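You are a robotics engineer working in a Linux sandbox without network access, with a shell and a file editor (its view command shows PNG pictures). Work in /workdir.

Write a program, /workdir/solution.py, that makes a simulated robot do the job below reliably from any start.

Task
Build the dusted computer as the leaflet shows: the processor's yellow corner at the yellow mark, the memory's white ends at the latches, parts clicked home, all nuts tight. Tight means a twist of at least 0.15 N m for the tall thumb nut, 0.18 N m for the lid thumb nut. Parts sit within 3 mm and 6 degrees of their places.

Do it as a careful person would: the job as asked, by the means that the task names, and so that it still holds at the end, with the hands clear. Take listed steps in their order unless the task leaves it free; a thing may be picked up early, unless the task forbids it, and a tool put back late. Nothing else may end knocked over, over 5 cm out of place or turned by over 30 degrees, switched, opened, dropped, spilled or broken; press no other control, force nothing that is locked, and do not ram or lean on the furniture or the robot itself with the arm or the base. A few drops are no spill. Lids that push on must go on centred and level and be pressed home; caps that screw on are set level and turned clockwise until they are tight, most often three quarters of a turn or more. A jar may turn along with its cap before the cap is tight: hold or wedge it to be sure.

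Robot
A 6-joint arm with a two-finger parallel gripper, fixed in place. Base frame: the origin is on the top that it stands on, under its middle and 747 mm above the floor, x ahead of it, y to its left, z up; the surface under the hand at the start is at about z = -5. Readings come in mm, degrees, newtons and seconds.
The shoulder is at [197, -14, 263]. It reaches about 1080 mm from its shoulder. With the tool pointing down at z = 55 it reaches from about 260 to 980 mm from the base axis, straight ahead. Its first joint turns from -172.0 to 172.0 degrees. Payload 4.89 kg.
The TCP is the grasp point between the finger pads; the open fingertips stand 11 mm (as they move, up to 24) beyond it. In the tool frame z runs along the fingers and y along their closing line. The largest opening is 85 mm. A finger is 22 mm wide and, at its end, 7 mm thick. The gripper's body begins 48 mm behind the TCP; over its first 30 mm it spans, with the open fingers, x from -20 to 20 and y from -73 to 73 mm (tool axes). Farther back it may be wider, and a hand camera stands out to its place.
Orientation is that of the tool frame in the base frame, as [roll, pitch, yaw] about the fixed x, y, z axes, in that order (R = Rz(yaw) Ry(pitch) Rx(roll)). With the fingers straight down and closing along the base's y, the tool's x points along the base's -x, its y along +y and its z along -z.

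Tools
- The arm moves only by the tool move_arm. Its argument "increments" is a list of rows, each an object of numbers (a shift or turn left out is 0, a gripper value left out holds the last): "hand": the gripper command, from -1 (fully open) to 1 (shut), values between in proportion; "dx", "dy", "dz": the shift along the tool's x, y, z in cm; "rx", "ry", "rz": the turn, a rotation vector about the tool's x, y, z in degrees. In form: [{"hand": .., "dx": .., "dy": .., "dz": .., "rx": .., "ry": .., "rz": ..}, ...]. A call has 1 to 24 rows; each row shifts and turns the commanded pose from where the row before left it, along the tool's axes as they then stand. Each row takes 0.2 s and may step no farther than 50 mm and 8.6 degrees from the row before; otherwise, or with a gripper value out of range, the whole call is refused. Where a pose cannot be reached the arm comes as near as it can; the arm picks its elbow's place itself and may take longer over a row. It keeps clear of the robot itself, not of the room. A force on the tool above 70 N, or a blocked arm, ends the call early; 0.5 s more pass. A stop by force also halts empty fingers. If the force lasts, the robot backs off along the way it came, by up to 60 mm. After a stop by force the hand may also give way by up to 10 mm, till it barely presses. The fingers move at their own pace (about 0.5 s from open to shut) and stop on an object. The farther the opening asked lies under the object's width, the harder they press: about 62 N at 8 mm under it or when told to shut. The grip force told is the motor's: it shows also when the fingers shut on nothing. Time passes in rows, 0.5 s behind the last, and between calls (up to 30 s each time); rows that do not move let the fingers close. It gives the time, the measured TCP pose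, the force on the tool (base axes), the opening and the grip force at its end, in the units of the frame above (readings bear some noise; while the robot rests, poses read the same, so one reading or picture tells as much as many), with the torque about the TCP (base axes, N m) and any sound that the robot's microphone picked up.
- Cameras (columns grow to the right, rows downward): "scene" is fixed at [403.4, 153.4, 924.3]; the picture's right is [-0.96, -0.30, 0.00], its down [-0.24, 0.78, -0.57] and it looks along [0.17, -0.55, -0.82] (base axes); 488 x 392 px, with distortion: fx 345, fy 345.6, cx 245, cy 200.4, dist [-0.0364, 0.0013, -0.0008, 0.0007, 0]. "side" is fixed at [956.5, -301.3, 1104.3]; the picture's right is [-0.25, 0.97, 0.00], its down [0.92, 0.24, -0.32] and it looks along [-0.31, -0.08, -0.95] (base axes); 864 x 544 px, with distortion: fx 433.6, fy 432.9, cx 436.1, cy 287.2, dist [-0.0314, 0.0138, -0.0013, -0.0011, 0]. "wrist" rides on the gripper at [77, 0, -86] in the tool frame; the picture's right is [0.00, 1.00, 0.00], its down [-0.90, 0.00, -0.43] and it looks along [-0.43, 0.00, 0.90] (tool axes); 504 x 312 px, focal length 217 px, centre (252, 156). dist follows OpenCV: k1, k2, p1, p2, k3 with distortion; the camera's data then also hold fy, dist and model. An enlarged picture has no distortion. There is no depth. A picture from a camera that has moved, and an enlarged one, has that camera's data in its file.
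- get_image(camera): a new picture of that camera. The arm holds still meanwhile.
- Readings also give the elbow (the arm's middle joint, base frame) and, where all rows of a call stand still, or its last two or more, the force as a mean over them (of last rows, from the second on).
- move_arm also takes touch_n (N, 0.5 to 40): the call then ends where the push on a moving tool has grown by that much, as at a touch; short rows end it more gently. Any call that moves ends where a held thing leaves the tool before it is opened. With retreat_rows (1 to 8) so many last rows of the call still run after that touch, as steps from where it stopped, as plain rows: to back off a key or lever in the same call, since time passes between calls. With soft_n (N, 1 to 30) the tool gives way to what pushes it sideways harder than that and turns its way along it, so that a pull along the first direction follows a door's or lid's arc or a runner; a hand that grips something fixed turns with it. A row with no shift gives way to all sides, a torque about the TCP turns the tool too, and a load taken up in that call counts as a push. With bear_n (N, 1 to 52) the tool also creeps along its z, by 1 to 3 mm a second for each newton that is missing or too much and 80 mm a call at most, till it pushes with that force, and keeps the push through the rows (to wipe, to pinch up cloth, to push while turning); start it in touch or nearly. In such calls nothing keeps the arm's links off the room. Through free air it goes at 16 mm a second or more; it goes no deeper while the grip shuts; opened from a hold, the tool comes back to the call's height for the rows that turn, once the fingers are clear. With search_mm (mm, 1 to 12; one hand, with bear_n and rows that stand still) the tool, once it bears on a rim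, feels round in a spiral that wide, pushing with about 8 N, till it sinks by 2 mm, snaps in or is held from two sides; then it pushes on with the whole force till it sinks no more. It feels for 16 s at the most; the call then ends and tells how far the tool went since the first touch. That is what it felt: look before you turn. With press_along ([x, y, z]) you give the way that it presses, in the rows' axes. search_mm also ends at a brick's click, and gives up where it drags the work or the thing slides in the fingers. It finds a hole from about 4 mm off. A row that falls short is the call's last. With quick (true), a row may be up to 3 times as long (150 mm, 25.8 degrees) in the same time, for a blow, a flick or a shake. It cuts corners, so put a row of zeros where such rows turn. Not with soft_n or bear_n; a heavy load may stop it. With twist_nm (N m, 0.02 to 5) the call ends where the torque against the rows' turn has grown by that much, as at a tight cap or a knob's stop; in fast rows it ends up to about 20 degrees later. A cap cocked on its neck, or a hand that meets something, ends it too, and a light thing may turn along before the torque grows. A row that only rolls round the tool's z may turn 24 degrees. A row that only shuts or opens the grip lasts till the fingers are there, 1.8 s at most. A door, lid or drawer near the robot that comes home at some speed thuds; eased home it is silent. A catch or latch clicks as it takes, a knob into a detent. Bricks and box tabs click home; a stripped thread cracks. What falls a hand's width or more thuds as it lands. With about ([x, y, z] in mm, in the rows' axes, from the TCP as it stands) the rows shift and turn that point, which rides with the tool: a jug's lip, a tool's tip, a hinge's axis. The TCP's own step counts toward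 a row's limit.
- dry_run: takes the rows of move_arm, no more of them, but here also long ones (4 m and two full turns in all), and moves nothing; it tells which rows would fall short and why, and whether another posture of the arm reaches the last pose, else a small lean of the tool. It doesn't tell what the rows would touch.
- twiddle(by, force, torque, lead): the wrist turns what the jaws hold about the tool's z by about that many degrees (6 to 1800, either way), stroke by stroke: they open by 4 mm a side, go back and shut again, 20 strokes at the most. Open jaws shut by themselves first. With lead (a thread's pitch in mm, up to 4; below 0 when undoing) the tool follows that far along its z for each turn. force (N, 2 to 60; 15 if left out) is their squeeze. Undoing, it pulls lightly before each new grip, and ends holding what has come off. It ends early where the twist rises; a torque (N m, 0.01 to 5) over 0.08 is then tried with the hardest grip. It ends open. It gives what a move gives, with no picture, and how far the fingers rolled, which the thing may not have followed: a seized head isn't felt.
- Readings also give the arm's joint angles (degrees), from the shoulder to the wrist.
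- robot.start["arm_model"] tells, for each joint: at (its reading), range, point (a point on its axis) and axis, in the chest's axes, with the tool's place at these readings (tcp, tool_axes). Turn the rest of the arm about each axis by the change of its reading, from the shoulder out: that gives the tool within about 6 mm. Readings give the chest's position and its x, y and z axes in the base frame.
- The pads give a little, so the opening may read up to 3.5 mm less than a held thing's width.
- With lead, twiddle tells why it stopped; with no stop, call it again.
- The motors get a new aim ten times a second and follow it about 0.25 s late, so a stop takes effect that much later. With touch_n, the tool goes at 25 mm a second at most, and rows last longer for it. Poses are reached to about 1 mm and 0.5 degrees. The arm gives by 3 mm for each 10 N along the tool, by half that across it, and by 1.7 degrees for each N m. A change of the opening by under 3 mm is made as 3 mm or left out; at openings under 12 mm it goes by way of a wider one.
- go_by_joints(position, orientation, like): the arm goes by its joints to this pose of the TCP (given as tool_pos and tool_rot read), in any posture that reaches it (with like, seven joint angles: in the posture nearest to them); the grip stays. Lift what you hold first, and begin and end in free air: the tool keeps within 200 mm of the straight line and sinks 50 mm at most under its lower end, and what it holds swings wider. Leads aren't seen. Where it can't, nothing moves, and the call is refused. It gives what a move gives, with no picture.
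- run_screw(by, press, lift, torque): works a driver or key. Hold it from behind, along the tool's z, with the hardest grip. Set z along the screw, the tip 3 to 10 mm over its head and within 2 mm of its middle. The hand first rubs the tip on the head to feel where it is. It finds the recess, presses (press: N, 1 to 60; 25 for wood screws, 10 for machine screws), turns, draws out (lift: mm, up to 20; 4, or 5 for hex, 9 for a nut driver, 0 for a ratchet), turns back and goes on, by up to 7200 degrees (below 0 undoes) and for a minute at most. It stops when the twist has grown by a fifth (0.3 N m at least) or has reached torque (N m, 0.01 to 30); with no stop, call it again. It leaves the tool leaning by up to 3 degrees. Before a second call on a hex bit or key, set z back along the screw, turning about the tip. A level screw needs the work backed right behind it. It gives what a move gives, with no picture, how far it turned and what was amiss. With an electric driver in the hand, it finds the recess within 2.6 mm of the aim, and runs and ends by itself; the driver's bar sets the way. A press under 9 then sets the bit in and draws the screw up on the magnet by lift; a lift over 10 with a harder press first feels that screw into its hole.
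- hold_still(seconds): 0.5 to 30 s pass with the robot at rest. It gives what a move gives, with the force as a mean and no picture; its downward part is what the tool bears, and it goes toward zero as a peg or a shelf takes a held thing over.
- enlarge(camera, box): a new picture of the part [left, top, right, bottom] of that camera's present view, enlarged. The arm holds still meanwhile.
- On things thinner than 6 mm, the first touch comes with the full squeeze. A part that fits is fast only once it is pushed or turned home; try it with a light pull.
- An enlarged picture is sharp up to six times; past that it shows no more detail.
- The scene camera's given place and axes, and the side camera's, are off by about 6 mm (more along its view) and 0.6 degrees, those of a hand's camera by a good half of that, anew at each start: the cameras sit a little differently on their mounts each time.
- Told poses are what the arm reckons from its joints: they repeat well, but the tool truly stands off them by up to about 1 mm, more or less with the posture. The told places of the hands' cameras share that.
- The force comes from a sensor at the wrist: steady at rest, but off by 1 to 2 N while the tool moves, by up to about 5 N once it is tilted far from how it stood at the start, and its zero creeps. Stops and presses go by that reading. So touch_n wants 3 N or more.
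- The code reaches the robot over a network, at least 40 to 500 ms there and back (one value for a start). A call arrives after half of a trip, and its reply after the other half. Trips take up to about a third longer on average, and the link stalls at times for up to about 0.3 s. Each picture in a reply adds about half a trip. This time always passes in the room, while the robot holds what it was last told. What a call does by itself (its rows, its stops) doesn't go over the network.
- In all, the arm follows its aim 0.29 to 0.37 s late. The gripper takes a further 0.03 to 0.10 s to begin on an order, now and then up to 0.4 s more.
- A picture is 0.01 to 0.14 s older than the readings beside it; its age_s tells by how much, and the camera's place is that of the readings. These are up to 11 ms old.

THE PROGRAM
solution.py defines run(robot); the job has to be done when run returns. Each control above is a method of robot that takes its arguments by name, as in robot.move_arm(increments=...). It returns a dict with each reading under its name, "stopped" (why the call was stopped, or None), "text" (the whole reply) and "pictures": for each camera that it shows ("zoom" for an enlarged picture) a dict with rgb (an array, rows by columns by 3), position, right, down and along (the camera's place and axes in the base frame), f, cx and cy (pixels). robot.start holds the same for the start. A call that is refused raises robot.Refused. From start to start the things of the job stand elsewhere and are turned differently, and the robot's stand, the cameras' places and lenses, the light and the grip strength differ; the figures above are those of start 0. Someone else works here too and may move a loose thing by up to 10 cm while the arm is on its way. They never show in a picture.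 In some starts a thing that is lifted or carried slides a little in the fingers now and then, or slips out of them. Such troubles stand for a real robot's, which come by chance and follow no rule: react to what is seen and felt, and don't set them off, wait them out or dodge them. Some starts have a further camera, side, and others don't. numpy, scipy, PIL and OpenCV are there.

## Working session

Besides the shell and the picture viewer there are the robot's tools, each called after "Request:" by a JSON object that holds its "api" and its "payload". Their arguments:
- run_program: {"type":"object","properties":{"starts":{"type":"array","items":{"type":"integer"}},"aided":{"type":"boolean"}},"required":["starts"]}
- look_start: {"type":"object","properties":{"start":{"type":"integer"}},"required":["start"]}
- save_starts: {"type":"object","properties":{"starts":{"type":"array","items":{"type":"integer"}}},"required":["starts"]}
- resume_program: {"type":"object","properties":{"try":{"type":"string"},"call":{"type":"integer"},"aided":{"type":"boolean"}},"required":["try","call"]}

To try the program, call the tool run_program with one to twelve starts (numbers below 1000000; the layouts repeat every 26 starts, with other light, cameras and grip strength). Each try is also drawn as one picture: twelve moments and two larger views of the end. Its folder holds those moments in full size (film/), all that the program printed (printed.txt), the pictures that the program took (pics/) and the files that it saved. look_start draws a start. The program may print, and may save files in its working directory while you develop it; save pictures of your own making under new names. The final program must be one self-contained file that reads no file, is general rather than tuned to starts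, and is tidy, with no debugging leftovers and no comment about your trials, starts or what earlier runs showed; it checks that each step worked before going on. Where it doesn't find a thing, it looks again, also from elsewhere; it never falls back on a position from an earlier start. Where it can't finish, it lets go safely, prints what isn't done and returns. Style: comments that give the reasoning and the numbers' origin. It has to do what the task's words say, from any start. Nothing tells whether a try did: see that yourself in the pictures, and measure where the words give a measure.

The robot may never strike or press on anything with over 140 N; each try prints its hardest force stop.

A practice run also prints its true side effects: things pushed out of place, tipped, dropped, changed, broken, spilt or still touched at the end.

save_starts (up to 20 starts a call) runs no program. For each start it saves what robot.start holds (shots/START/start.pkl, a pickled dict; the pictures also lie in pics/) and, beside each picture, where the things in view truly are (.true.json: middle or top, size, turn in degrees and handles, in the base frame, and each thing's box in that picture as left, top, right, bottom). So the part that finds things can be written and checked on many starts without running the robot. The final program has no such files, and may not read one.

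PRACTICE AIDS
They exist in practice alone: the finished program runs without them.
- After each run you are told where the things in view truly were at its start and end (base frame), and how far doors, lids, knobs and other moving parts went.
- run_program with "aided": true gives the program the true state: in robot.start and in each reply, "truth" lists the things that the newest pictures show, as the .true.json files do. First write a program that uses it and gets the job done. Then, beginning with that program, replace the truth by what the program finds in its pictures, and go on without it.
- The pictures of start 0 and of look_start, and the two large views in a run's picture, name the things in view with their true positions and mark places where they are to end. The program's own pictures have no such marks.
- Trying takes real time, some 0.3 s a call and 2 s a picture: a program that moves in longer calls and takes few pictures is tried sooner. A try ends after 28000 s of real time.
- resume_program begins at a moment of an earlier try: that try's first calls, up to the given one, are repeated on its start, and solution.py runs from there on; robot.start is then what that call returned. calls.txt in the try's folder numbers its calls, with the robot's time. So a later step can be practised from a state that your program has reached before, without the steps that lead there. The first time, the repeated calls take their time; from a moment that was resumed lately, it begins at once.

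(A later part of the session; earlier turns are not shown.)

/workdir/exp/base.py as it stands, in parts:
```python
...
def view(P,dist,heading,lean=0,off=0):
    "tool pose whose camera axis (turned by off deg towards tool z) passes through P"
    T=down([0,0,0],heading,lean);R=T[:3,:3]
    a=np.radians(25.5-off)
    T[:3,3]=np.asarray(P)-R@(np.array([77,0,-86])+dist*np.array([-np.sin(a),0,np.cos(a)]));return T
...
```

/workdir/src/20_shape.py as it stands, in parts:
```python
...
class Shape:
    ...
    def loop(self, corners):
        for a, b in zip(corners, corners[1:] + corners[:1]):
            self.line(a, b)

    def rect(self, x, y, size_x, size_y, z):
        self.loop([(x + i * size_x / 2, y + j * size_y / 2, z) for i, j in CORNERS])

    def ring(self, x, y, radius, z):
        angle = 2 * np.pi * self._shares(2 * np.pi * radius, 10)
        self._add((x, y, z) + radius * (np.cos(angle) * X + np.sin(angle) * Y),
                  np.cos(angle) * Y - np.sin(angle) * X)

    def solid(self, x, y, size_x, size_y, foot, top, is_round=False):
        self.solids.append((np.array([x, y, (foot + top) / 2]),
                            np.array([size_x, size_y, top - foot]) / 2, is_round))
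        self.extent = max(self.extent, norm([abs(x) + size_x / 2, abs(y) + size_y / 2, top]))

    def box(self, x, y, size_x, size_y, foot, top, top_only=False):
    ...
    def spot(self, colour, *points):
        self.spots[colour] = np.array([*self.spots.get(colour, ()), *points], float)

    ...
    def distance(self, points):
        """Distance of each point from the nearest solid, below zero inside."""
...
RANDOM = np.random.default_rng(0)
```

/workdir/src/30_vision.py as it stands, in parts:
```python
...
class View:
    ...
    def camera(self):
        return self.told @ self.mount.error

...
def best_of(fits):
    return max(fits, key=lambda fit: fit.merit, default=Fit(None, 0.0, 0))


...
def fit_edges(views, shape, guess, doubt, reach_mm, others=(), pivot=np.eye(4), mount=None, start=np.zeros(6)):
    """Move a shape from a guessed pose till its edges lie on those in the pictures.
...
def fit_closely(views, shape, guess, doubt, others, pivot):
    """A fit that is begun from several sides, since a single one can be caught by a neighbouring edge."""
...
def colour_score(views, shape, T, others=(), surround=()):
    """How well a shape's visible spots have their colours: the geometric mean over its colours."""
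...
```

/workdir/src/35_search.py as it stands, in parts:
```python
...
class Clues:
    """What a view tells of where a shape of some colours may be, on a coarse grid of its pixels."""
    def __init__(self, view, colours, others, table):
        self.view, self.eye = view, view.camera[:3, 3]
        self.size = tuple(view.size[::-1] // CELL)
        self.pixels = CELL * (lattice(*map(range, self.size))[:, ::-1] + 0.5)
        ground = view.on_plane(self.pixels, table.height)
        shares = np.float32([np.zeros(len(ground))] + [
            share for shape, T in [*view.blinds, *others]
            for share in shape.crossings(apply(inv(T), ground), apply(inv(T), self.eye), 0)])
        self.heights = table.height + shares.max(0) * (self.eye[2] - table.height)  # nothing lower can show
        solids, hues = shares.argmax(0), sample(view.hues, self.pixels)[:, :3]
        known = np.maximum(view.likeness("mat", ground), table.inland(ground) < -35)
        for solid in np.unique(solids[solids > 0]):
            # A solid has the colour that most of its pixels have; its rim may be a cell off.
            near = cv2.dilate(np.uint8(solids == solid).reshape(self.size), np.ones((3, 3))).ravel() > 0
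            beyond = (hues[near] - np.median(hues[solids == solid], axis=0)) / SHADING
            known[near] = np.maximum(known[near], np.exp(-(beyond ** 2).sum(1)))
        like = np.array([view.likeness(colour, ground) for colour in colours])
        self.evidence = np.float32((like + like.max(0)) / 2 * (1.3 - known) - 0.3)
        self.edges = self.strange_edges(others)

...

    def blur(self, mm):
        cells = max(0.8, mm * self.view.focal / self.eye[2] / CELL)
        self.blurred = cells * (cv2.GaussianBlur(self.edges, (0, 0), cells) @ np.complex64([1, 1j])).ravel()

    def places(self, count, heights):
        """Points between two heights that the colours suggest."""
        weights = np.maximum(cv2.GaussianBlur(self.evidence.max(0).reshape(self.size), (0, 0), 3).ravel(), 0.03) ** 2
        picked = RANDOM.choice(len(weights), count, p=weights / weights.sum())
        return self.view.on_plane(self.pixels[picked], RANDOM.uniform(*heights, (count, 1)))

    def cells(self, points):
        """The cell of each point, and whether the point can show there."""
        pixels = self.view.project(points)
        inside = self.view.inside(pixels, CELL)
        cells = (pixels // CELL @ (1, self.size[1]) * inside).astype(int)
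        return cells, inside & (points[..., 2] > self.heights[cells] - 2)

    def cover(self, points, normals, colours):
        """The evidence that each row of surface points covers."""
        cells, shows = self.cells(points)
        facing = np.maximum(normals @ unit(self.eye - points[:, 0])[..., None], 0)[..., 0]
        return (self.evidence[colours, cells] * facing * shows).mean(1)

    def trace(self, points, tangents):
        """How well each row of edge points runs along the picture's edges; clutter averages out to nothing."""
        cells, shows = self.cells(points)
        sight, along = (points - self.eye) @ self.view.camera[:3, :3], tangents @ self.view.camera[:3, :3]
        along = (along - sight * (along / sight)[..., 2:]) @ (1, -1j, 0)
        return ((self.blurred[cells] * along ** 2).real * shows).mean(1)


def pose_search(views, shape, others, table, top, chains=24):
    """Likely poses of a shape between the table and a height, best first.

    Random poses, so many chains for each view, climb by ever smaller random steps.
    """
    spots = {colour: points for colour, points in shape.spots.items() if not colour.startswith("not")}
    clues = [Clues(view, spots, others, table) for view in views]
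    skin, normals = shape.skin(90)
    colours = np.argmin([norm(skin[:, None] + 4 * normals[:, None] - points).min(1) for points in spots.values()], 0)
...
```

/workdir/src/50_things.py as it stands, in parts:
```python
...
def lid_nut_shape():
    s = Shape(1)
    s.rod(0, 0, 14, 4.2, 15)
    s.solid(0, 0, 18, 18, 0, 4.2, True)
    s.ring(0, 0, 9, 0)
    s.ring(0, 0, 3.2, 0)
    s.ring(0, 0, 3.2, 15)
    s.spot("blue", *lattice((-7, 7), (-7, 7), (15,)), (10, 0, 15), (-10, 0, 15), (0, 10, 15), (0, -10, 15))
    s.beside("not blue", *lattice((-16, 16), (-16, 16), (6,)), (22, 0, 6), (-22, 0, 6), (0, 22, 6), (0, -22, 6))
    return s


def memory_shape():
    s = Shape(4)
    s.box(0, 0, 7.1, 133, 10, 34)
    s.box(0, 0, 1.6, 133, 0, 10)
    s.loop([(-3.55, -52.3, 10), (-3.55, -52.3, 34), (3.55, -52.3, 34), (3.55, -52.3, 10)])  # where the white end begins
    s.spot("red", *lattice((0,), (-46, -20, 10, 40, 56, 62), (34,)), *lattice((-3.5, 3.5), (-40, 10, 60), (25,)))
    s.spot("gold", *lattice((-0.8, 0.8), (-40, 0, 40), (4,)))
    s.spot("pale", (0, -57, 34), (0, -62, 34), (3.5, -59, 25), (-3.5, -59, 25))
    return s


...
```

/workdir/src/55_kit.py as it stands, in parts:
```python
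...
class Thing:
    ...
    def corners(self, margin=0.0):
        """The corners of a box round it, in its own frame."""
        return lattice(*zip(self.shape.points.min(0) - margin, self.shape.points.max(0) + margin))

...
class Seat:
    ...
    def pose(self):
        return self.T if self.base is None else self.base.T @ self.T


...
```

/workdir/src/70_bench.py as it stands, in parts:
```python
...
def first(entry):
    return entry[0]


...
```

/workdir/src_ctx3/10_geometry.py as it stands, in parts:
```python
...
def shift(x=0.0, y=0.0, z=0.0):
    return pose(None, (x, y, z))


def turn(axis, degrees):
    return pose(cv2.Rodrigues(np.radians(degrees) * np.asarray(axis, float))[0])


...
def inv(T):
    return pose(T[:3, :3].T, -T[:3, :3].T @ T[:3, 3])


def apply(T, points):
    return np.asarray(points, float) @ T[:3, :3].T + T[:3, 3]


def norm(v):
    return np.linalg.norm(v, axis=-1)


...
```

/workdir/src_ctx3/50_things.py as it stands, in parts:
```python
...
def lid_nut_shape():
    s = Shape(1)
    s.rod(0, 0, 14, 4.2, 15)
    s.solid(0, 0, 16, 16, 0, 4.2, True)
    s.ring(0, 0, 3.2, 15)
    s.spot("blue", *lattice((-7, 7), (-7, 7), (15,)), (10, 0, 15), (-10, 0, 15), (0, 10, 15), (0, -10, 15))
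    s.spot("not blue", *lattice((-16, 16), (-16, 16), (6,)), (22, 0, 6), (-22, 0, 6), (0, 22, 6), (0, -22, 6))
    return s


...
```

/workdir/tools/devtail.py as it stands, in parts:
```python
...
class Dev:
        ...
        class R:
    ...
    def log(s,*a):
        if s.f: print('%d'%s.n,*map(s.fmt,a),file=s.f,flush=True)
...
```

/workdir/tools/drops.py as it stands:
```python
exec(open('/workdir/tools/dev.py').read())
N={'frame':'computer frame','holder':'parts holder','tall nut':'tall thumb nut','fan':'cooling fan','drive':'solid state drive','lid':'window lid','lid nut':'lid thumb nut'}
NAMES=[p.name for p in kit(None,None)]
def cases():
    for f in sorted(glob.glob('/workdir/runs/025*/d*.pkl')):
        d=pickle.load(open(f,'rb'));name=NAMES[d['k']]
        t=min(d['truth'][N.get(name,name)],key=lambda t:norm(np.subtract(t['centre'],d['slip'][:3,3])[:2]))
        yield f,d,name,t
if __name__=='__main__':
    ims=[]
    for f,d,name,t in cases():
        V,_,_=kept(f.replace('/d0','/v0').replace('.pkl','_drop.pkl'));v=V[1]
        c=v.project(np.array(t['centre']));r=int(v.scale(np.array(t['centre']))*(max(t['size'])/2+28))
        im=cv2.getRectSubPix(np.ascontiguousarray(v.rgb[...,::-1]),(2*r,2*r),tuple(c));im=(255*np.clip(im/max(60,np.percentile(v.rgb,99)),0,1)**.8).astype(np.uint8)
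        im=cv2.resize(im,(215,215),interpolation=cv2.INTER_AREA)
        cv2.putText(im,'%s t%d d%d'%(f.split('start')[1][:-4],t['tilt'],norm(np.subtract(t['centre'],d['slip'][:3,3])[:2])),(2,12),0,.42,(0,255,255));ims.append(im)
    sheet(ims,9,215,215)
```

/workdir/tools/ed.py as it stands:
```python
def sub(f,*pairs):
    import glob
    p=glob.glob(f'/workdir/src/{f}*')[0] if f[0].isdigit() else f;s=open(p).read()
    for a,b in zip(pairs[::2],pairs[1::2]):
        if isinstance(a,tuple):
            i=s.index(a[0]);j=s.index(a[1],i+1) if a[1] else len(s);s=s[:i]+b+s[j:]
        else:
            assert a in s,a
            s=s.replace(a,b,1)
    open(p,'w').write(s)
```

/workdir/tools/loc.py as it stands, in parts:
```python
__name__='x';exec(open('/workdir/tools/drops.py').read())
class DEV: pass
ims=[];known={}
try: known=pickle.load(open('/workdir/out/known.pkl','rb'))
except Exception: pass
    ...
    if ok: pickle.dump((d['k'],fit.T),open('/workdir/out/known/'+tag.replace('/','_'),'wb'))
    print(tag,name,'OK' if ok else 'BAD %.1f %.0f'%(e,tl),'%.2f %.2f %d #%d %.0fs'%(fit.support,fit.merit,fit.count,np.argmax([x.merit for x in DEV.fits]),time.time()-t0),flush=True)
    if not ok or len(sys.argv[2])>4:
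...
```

View /workdir/out/m.png

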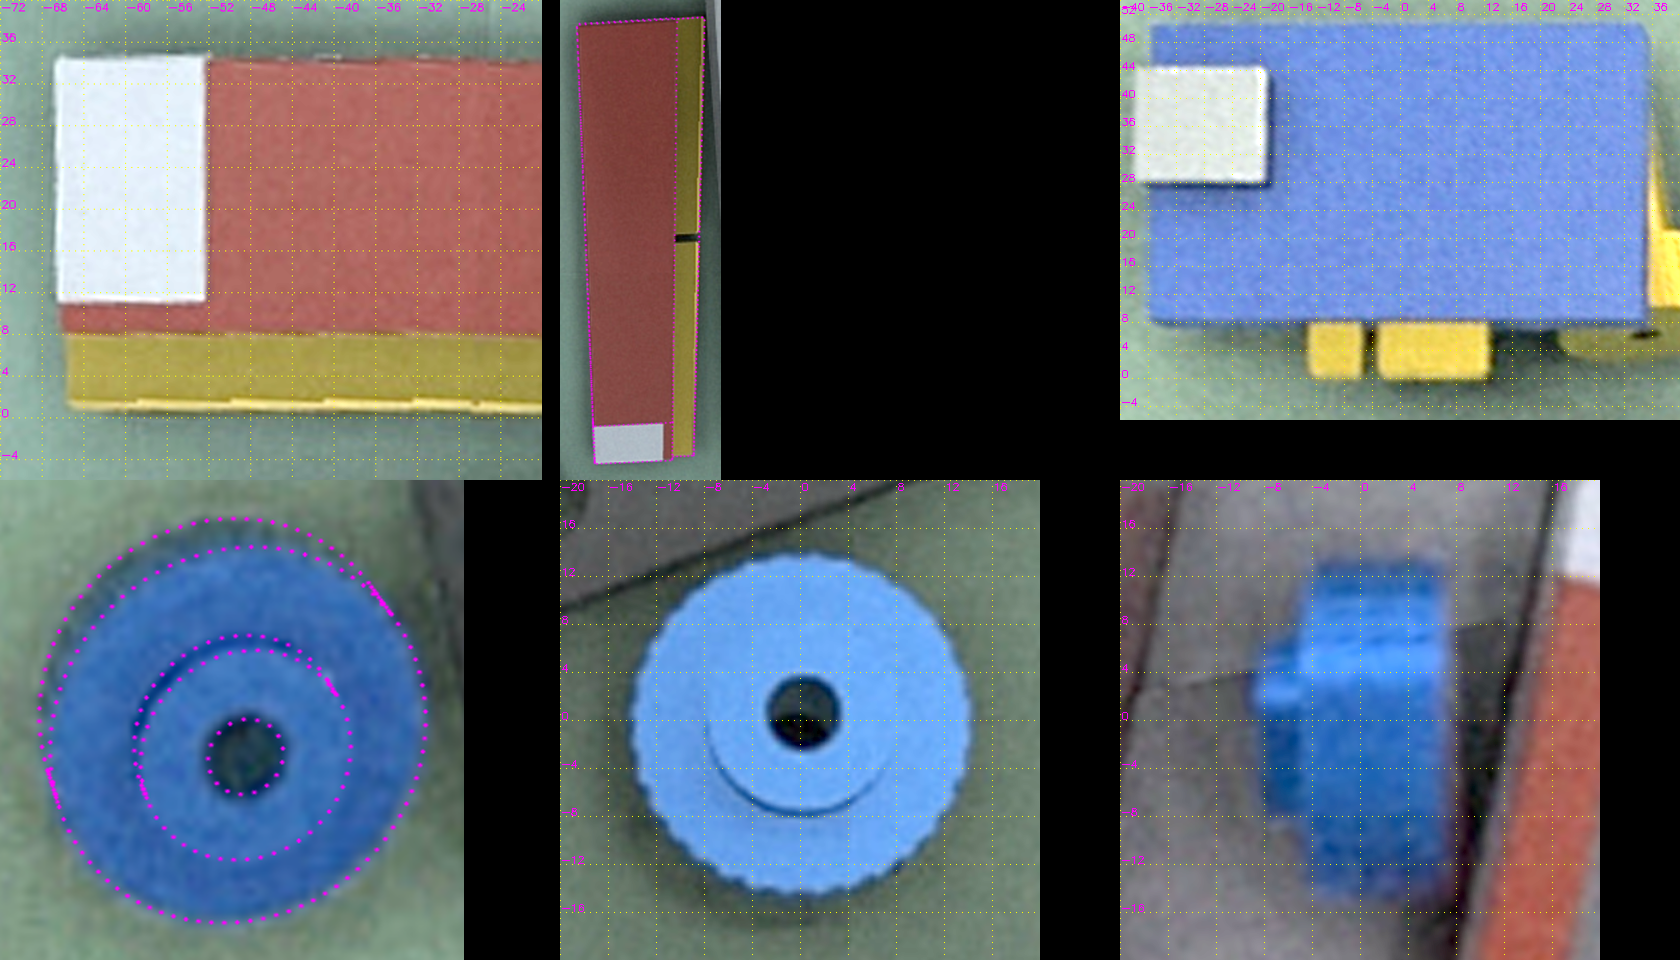

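```bash
cd /workdir && cat > /tmp/e.py <<'EOF'
exec(open('/workdir/tools/ed.py').read())
sub('50',('    s.box(0, 0, 7.1, 133, 10, 34)','    s.spot("red"'),'''    s.box(0, 0, 7.1, 133, 7.5, 34)
    s.solid(0, 0, 1.6, 133, 0, 7.5)  # contacts
    s.rect(0, 0, 1.6, 133, 0)
    s.loop([(-3.55, -52.3, 11), (-3.55, -52.3, 34), (3.55, -52.3, 34), (3.55, -52.3, 11)])  # rim of the white end
''','''    s.solid(0, 0, 18, 18, 0, 4.2, True)
    s.ring(0, 0, 9, 0)''','''    s.solid(0, 0, 16, 16, 0, 4.2, True)
    s.ring(0, 0, 8, 0)''')
sub('35',('        """How well each row of edge','        cells, shows = self.cells(points)\n        sight'),'''        """How well each row of edge points runs along the picture's edges."""
''','return ((self.blurred[cells] * along ** 2).real * shows).mean(1)','return (np.clip((self.blurred[cells] * along ** 2).real, 0, 0.4) * shows).mean(1)',
('def pose_search',None),'''def climb(clues, shape, turns, heights, freedom, edge_weight):
    """Likely poses of a shape, best first. They begin with some turns and climb by ever smaller random steps.

    freedom tells which of the three shifts and three turns may change.
    """
    skin, normals = shape.skin(90)
    colours = np.argmin([norm(skin[:, None] + 4 * normals[:, None] - shape.spots[colour]).min(1)
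                         for colour in clues[0].colours], axis=0)
    middle, some = skin.mean(0), RANDOM.permutation(len(shape.points))[:70]
    size, brood = norm(skin - middle).mean(), 30
    places = np.vstack([clue.places(len(turns) // len(clues), heights) for clue in clues])
    for step in np.geomspace(0.6, 0.02, 30):  # radians, and shares of the shape's size
        spread, scores = turns.transpose(0, 2, 1), 0
        faces = places[:, None] + (skin - middle) @ spread, normals @ spread, colours
        edges = places[:, None] + (shape.points[some] - middle) @ spread, shape.tangents[some] @ spread
        for clue in clues:
            scores = scores + clue.cover(*faces) + (edge_weight and edge_weight * clue.trace(*edges, step * size / 4))
        best = brood * np.arange(len(scores) // brood) + scores.reshape(-1, brood).argmax(1)
        poses, brood = [pose(turns[k], places[k]) @ shift(*-middle) for k in sorted(best, key=lambda k: -scores[k])], 8
        steps = RANDOM.normal(0, step, (len(best), brood, 6)) * np.linspace(0, 1, brood)[:, None]
        steps = (steps * freedom * (RANDOM.random(steps.shape) < 0.6)).reshape(-1, 6)
        places = np.repeat(places[best], brood, 0) + size * steps[:, :3]
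        turns = Rotation.from_rotvec(steps[:, 3:]).as_matrix() @ np.repeat(turns[best], brood, 0)
    return poses


def distinct(shape, poses, most):
    """The first poses of a list whose silhouettes differ, as told by the moments of the edge points."""
    chosen = {}
    for k, T in enumerate(poses):
        points = apply(T, shape.points)
        moments = np.r_[points.mean(0), 3 * np.cov(points.T).ravel() / shape.extent]
        if len(chosen) < most and all(norm(moments - other) > 3 * len(chosen) for other in chosen.values()):
            chosen[k] = moments
    return [poses[k] for k in chosen]


def locate(views, thing, hunches, others, table, top):
    """The best fit of a thing that may lie anyhow, up to a height; hunches are poses that are worth a try."""
    shape, centre, size = thing.shape, shift(*thing.corners().mean(0)), np.ptp(thing.corners(), axis=0)
    flips = [centre @ turn(X, over) @ turn(Z, angle) @ inv(centre) for over in (0, 180)
             for angle in range(0, thing.period, 90 if abs(size[0] - size[1]) < 2 else 180)]

    def judged(fit):
        # What floats or sinks into something is less likely, and what is mostly hidden fits by chance more easily.
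        points = apply(fit.T, shape.points)
        gap = min(points[:, 2].min() - table.height, *(s.distance(apply(inv(T), points)).min() for s, T in others))
        fit.merit = (fit.support * min(1, fit.count / len(points) / len(views) / 0.45) ** 0.5
                     * (1 + 2 * colour_score(views, shape, fit.T, others)) / 3 * (1 - min(abs(gap), 4) ** 2 / 120))
        return fit

    def best_from(guesses):
        return best_of(judged(fit_edges(views, shape, guess, ANYHOW, 3, others, centre)) for guess in guesses)

    colours = [colour for colour in shape.spots if not colour.startswith("not")]
    clues, best = [Clues(view, colours, others, table) for view in views], best_from(hunches)
    count = 600 * len(views)
    for tilted, edge_weight in ((0, 1), (1, 0), (1, 1), (1, 3), (1, 0.3)):
        if best.merit > 0.72:
            break
        turns = Rotation.random(count, RANDOM).as_matrix() if tilted else np.array([
            (turn(Z, RANDOM.uniform(0, 360)) @ thing.rests[k // 30 % len(thing.rests)])[:3, :3] for k in range(count)])
        poses = climb(clues, shape, turns, (table.height, top), (1, 1, 1, tilted, tilted, 1), edge_weight)
        fit = best_from(distinct(shape, poses, 8))
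        fit = best_from(fit.T @ flip for flip in flips)
        DEV.log("round", tilted, edge_weight, fit.T, fit.support, fit.merit)
        if fit.merit > best.merit:
            best = best_of([fit, judged(fit_closely(views, shape, fit.T, ANYHOW, others, centre))])
    return best
''',('    def blur(self','    def places'),'','def trace(self, points, tangents):','def trace(self, points, tangents, blur):',
'''runs along the picture's edges."""
''','''runs along the picture's edges, blurred by so many mm."""
        blur = max(0.8, blur * self.view.focal / self.eye[2] / CELL)
        edges = blur * (cv2.GaussianBlur(self.edges, (0, 0), blur) @ np.complex64([1, 1j])).ravel()
''','self.blurred[cells]','edges[cells]','self.view, self.eye = view, view.camera[:3, 3]','self.view, self.eye, self.colours = view, view.camera[:3, 3], colours')
sub('tools/loc.py','class DEV: pass','class DEV:\n    R=[]\n    def log(*a): DEV.R.append("%.2f"%a[-1])',"%d #%d %.0fs'%(fit.support,fit.merit,fit.count,np.argmax([x.merit for x in DEV.fits]),time.time()-t0),flush=True)","%.0fs'%(fit.support,fit.merit,time.time()-t0),*DEV.R,flush=True);DEV.R.clear()")
EOF
python3 /tmp/e.py
export OMP_NUM_THREADS=1 OPENBLAS_NUM_THREADS=1; (python3 tools/loc.py out/a.png 11 17 3 > /tmp/a.txt 2>&1 & python3 tools/loc.py out/b.png 20 8 > /tmp/b.txt 2>&1; wait); cat /tmp/a.txt /tmp/b.txt
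```

```text
Still running in the background as job /tmp/bash_jobs.1000/b6bdf4a2e062 (pid 5344).
```

```bash
cd /workdir && grep -h -B2 "left the tool" runs/016_start0/log.txt runs/017_start0/log.txt | cut -c1-220
```

```text
488 refit memory stick <451.1 -286.9 -1.0|-0.8 -0.1 132.8> sup 0.98 54 merit 0.91 err [-0.06 0.89 0.97] by [0.37 0.22 -0.22 0.00 0.82 0.10]
489   . move_ 5 t898 <219.1 24.1 28.2|-0.8 -0.2 6.0> F [-0.20 -0.10 -0.60] w 6.80 61.50
490   . move_ 10 t900 <43.9 13.2 132.9|-0.2 -0.2 0.6> F [-0.30 -0.40 0.40] w 0.00 47.10 heard: thud stopped in row 8: the held thing left the tool; the commanded pose is now the measured one
--
  File "solution.py", line 1171, in travel
    raise Trouble(f"the arm was stopped on its way ({self.arm.stopped})")
<run_path>.Trouble: the arm was stopped on its way (stopped in row 8: the held thing left the tool; the commanded pose is now the measured one)
--
733 refit drive <393.3 -226.3 -2.0|-0.1 0.1 132.7> sup 0.89 76 merit 0.62 err [0.25 -0.29 0.00] by [-0.09 0.37 0.09 -0.01 -0.18 0.07]
734   . move_ 5 t1217 <302.0 34.8 28.4|0.1 0.0 6.0> F [-0.50 -0.70 -0.50] w 6.80 61.60
735   . move_ 24 t1221 <145.4 11.8 61.6|0.2 0.6 -131.2> F [-0.40 -0.50 0.30] w 0.00 45.20 stopped in row 19: the held thing left the tool; the commanded pose is now the measured one
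--
  File "solution.py", line 1171, in travel
    raise Trouble(f"the arm was stopped on its way ({self.arm.stopped})")
<run_path>.Trouble: the arm was stopped on its way (stopped in row 19: the held thing left the tool; the commanded pose is now the measured one)
```

```bash
cd /workdir && cat /tmp/a.txt /tmp/b.txt | cut -c1-170; wc -l src/*.py
```

```text
11/d0183 processor BAD 72.5 163 0.39 0.34 80s 0.24 0.23 0.30 0.27 0.33
11/d0238 heat sink OK 0.77 0.77 25s 0.75
11/d0293 tall nut BAD 2.6 71 0.41 0.33 60s 0.29 0.33 0.29 0.29 0.29
11/d0347 tall nut OK 0.81 0.80 18s 0.80
17/d0182 tall nut OK 0.82 0.76 18s 0.76
17/d0237 tall nut OK 0.83 0.80 54s 0.35 0.39 0.79
17/d0293 power module OK 0.85 0.85 22s 0.85
17/d0347 lid nut OK 0.82 0.81 16s 0.80
17/d0404 lid nut OK 0.87 0.83 17s 0.83
17/d0459 memory stick OK 0.84 0.83 44s 0.50 0.28 0.83
17/d0512 network card OK 0.85 0.84 18s 0.84
17/d0567 drive BAD 20.3 179 0.48 0.35 53s 0.34 0.11 0.20 0.25 0.25
17/d0622 memory stick OK 0.87 0.87 19s 0.85
17/d0670 lid OK 0.83 0.82 29s 0.82
3/d0159 processor OK 0.80 0.62 75s 0.21 0.17 0.62 0.62 0.37
3/d0211 heat sink OK 0.82 0.69 62s 0.69 0.34 0.69 0.27 0.69
3/d0264 tall nut OK 0.73 0.63 49s 0.63 0.30 0.61 0.28 0.34
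3/d0325 tall nut OK 0.81 0.79 37s 0.34 0.78
3/d0395 lid nut BAD 4.3 -60 0.46 0.37 69s 0.23 0.32 0.36 0.13 0.30
3/d0445 lid nut OK 0.81 0.80 14s 0.80
3/d0513 drive BAD 50.9 179 0.49 0.30 50s 0.29 0.11 0.25 0.21 0.13
3/d0568 memory stick OK 0.83 0.77 18s 0.62
3/d0615 lid OK 0.76 0.76 67s 0.17 0.14 0.76
20/d0125 processor OK 0.87 0.84 26s 0.84
20/d0186 heat sink OK 0.85 0.85 27s 0.85
20/d0244 tall nut OK 0.86 0.82 34s 0.25 0.81
20/d0299 tall nut OK 0.82 0.72 37s 0.28 0.72
20/d0388 lid nut OK 0.86 0.86 18s 0.86
20/d0447 lid nut BAD 5.2 -57 0.44 0.30 56s 0.26 0.25 0.20 0.27 0.27
20/d0504 memory stick OK 0.89 0.74 19s 0.74
20/d0563 network card OK 0.69 0.63 55s 0.62 0.62 0.62 0.62 0.22
20/d0619 drive OK 0.87 0.85 19s 0.84
20/d0671 memory stick OK 0.83 0.63 43s 0.62 0.62 0.62 0.62 0.62
20/d0723 lid OK 0.77 0.73 25s 0.72
8/d0147 processor OK 0.81 0.73 83s 0.27 0.26 0.30 0.73
8/d0224 fan OK 0.81 0.81 25s 0.81
8/d0281 tall nut OK 0.76 0.73 34s 0.28 0.72
8/d0337 tall nut OK 0.78 0.71 52s 0.41 0.28 0.70 0.71 0.70
8/d0392 power module OK 0.89 0.89 22s 0.88
8/d0448 lid nut OK 0.85 0.85 16s 0.85
8/d0509 lid nut BAD 3.9 -178 0.81 0.70 41s 0.70 0.70 0.70 0.70 0.70
8/d0572 network card OK 0.82 0.82 20s 0.82
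8/d0625 drive OK 0.86 0.86 18s 0.86
8/d0682 memory stick OK 0.83 0.80 18s 0.80
8/d0741 lid OK 0.76 0.69 74s 0.60 0.35 0.20 0.21 0.36
   16 src/00_head.py
   82 src/10_geometry.py
  123 src/20_shape.py
  296 src/30_vision.py
  143 src/35_search.py
   62 src/40_kinematics.py
  256 src/50_things.py
  226 src/55_kit.py
  155 src/60_arm.py
  191 src/70_bench.py
  228 src/75_eyes.py
  219 src/80_builder.py
 1997 total
```

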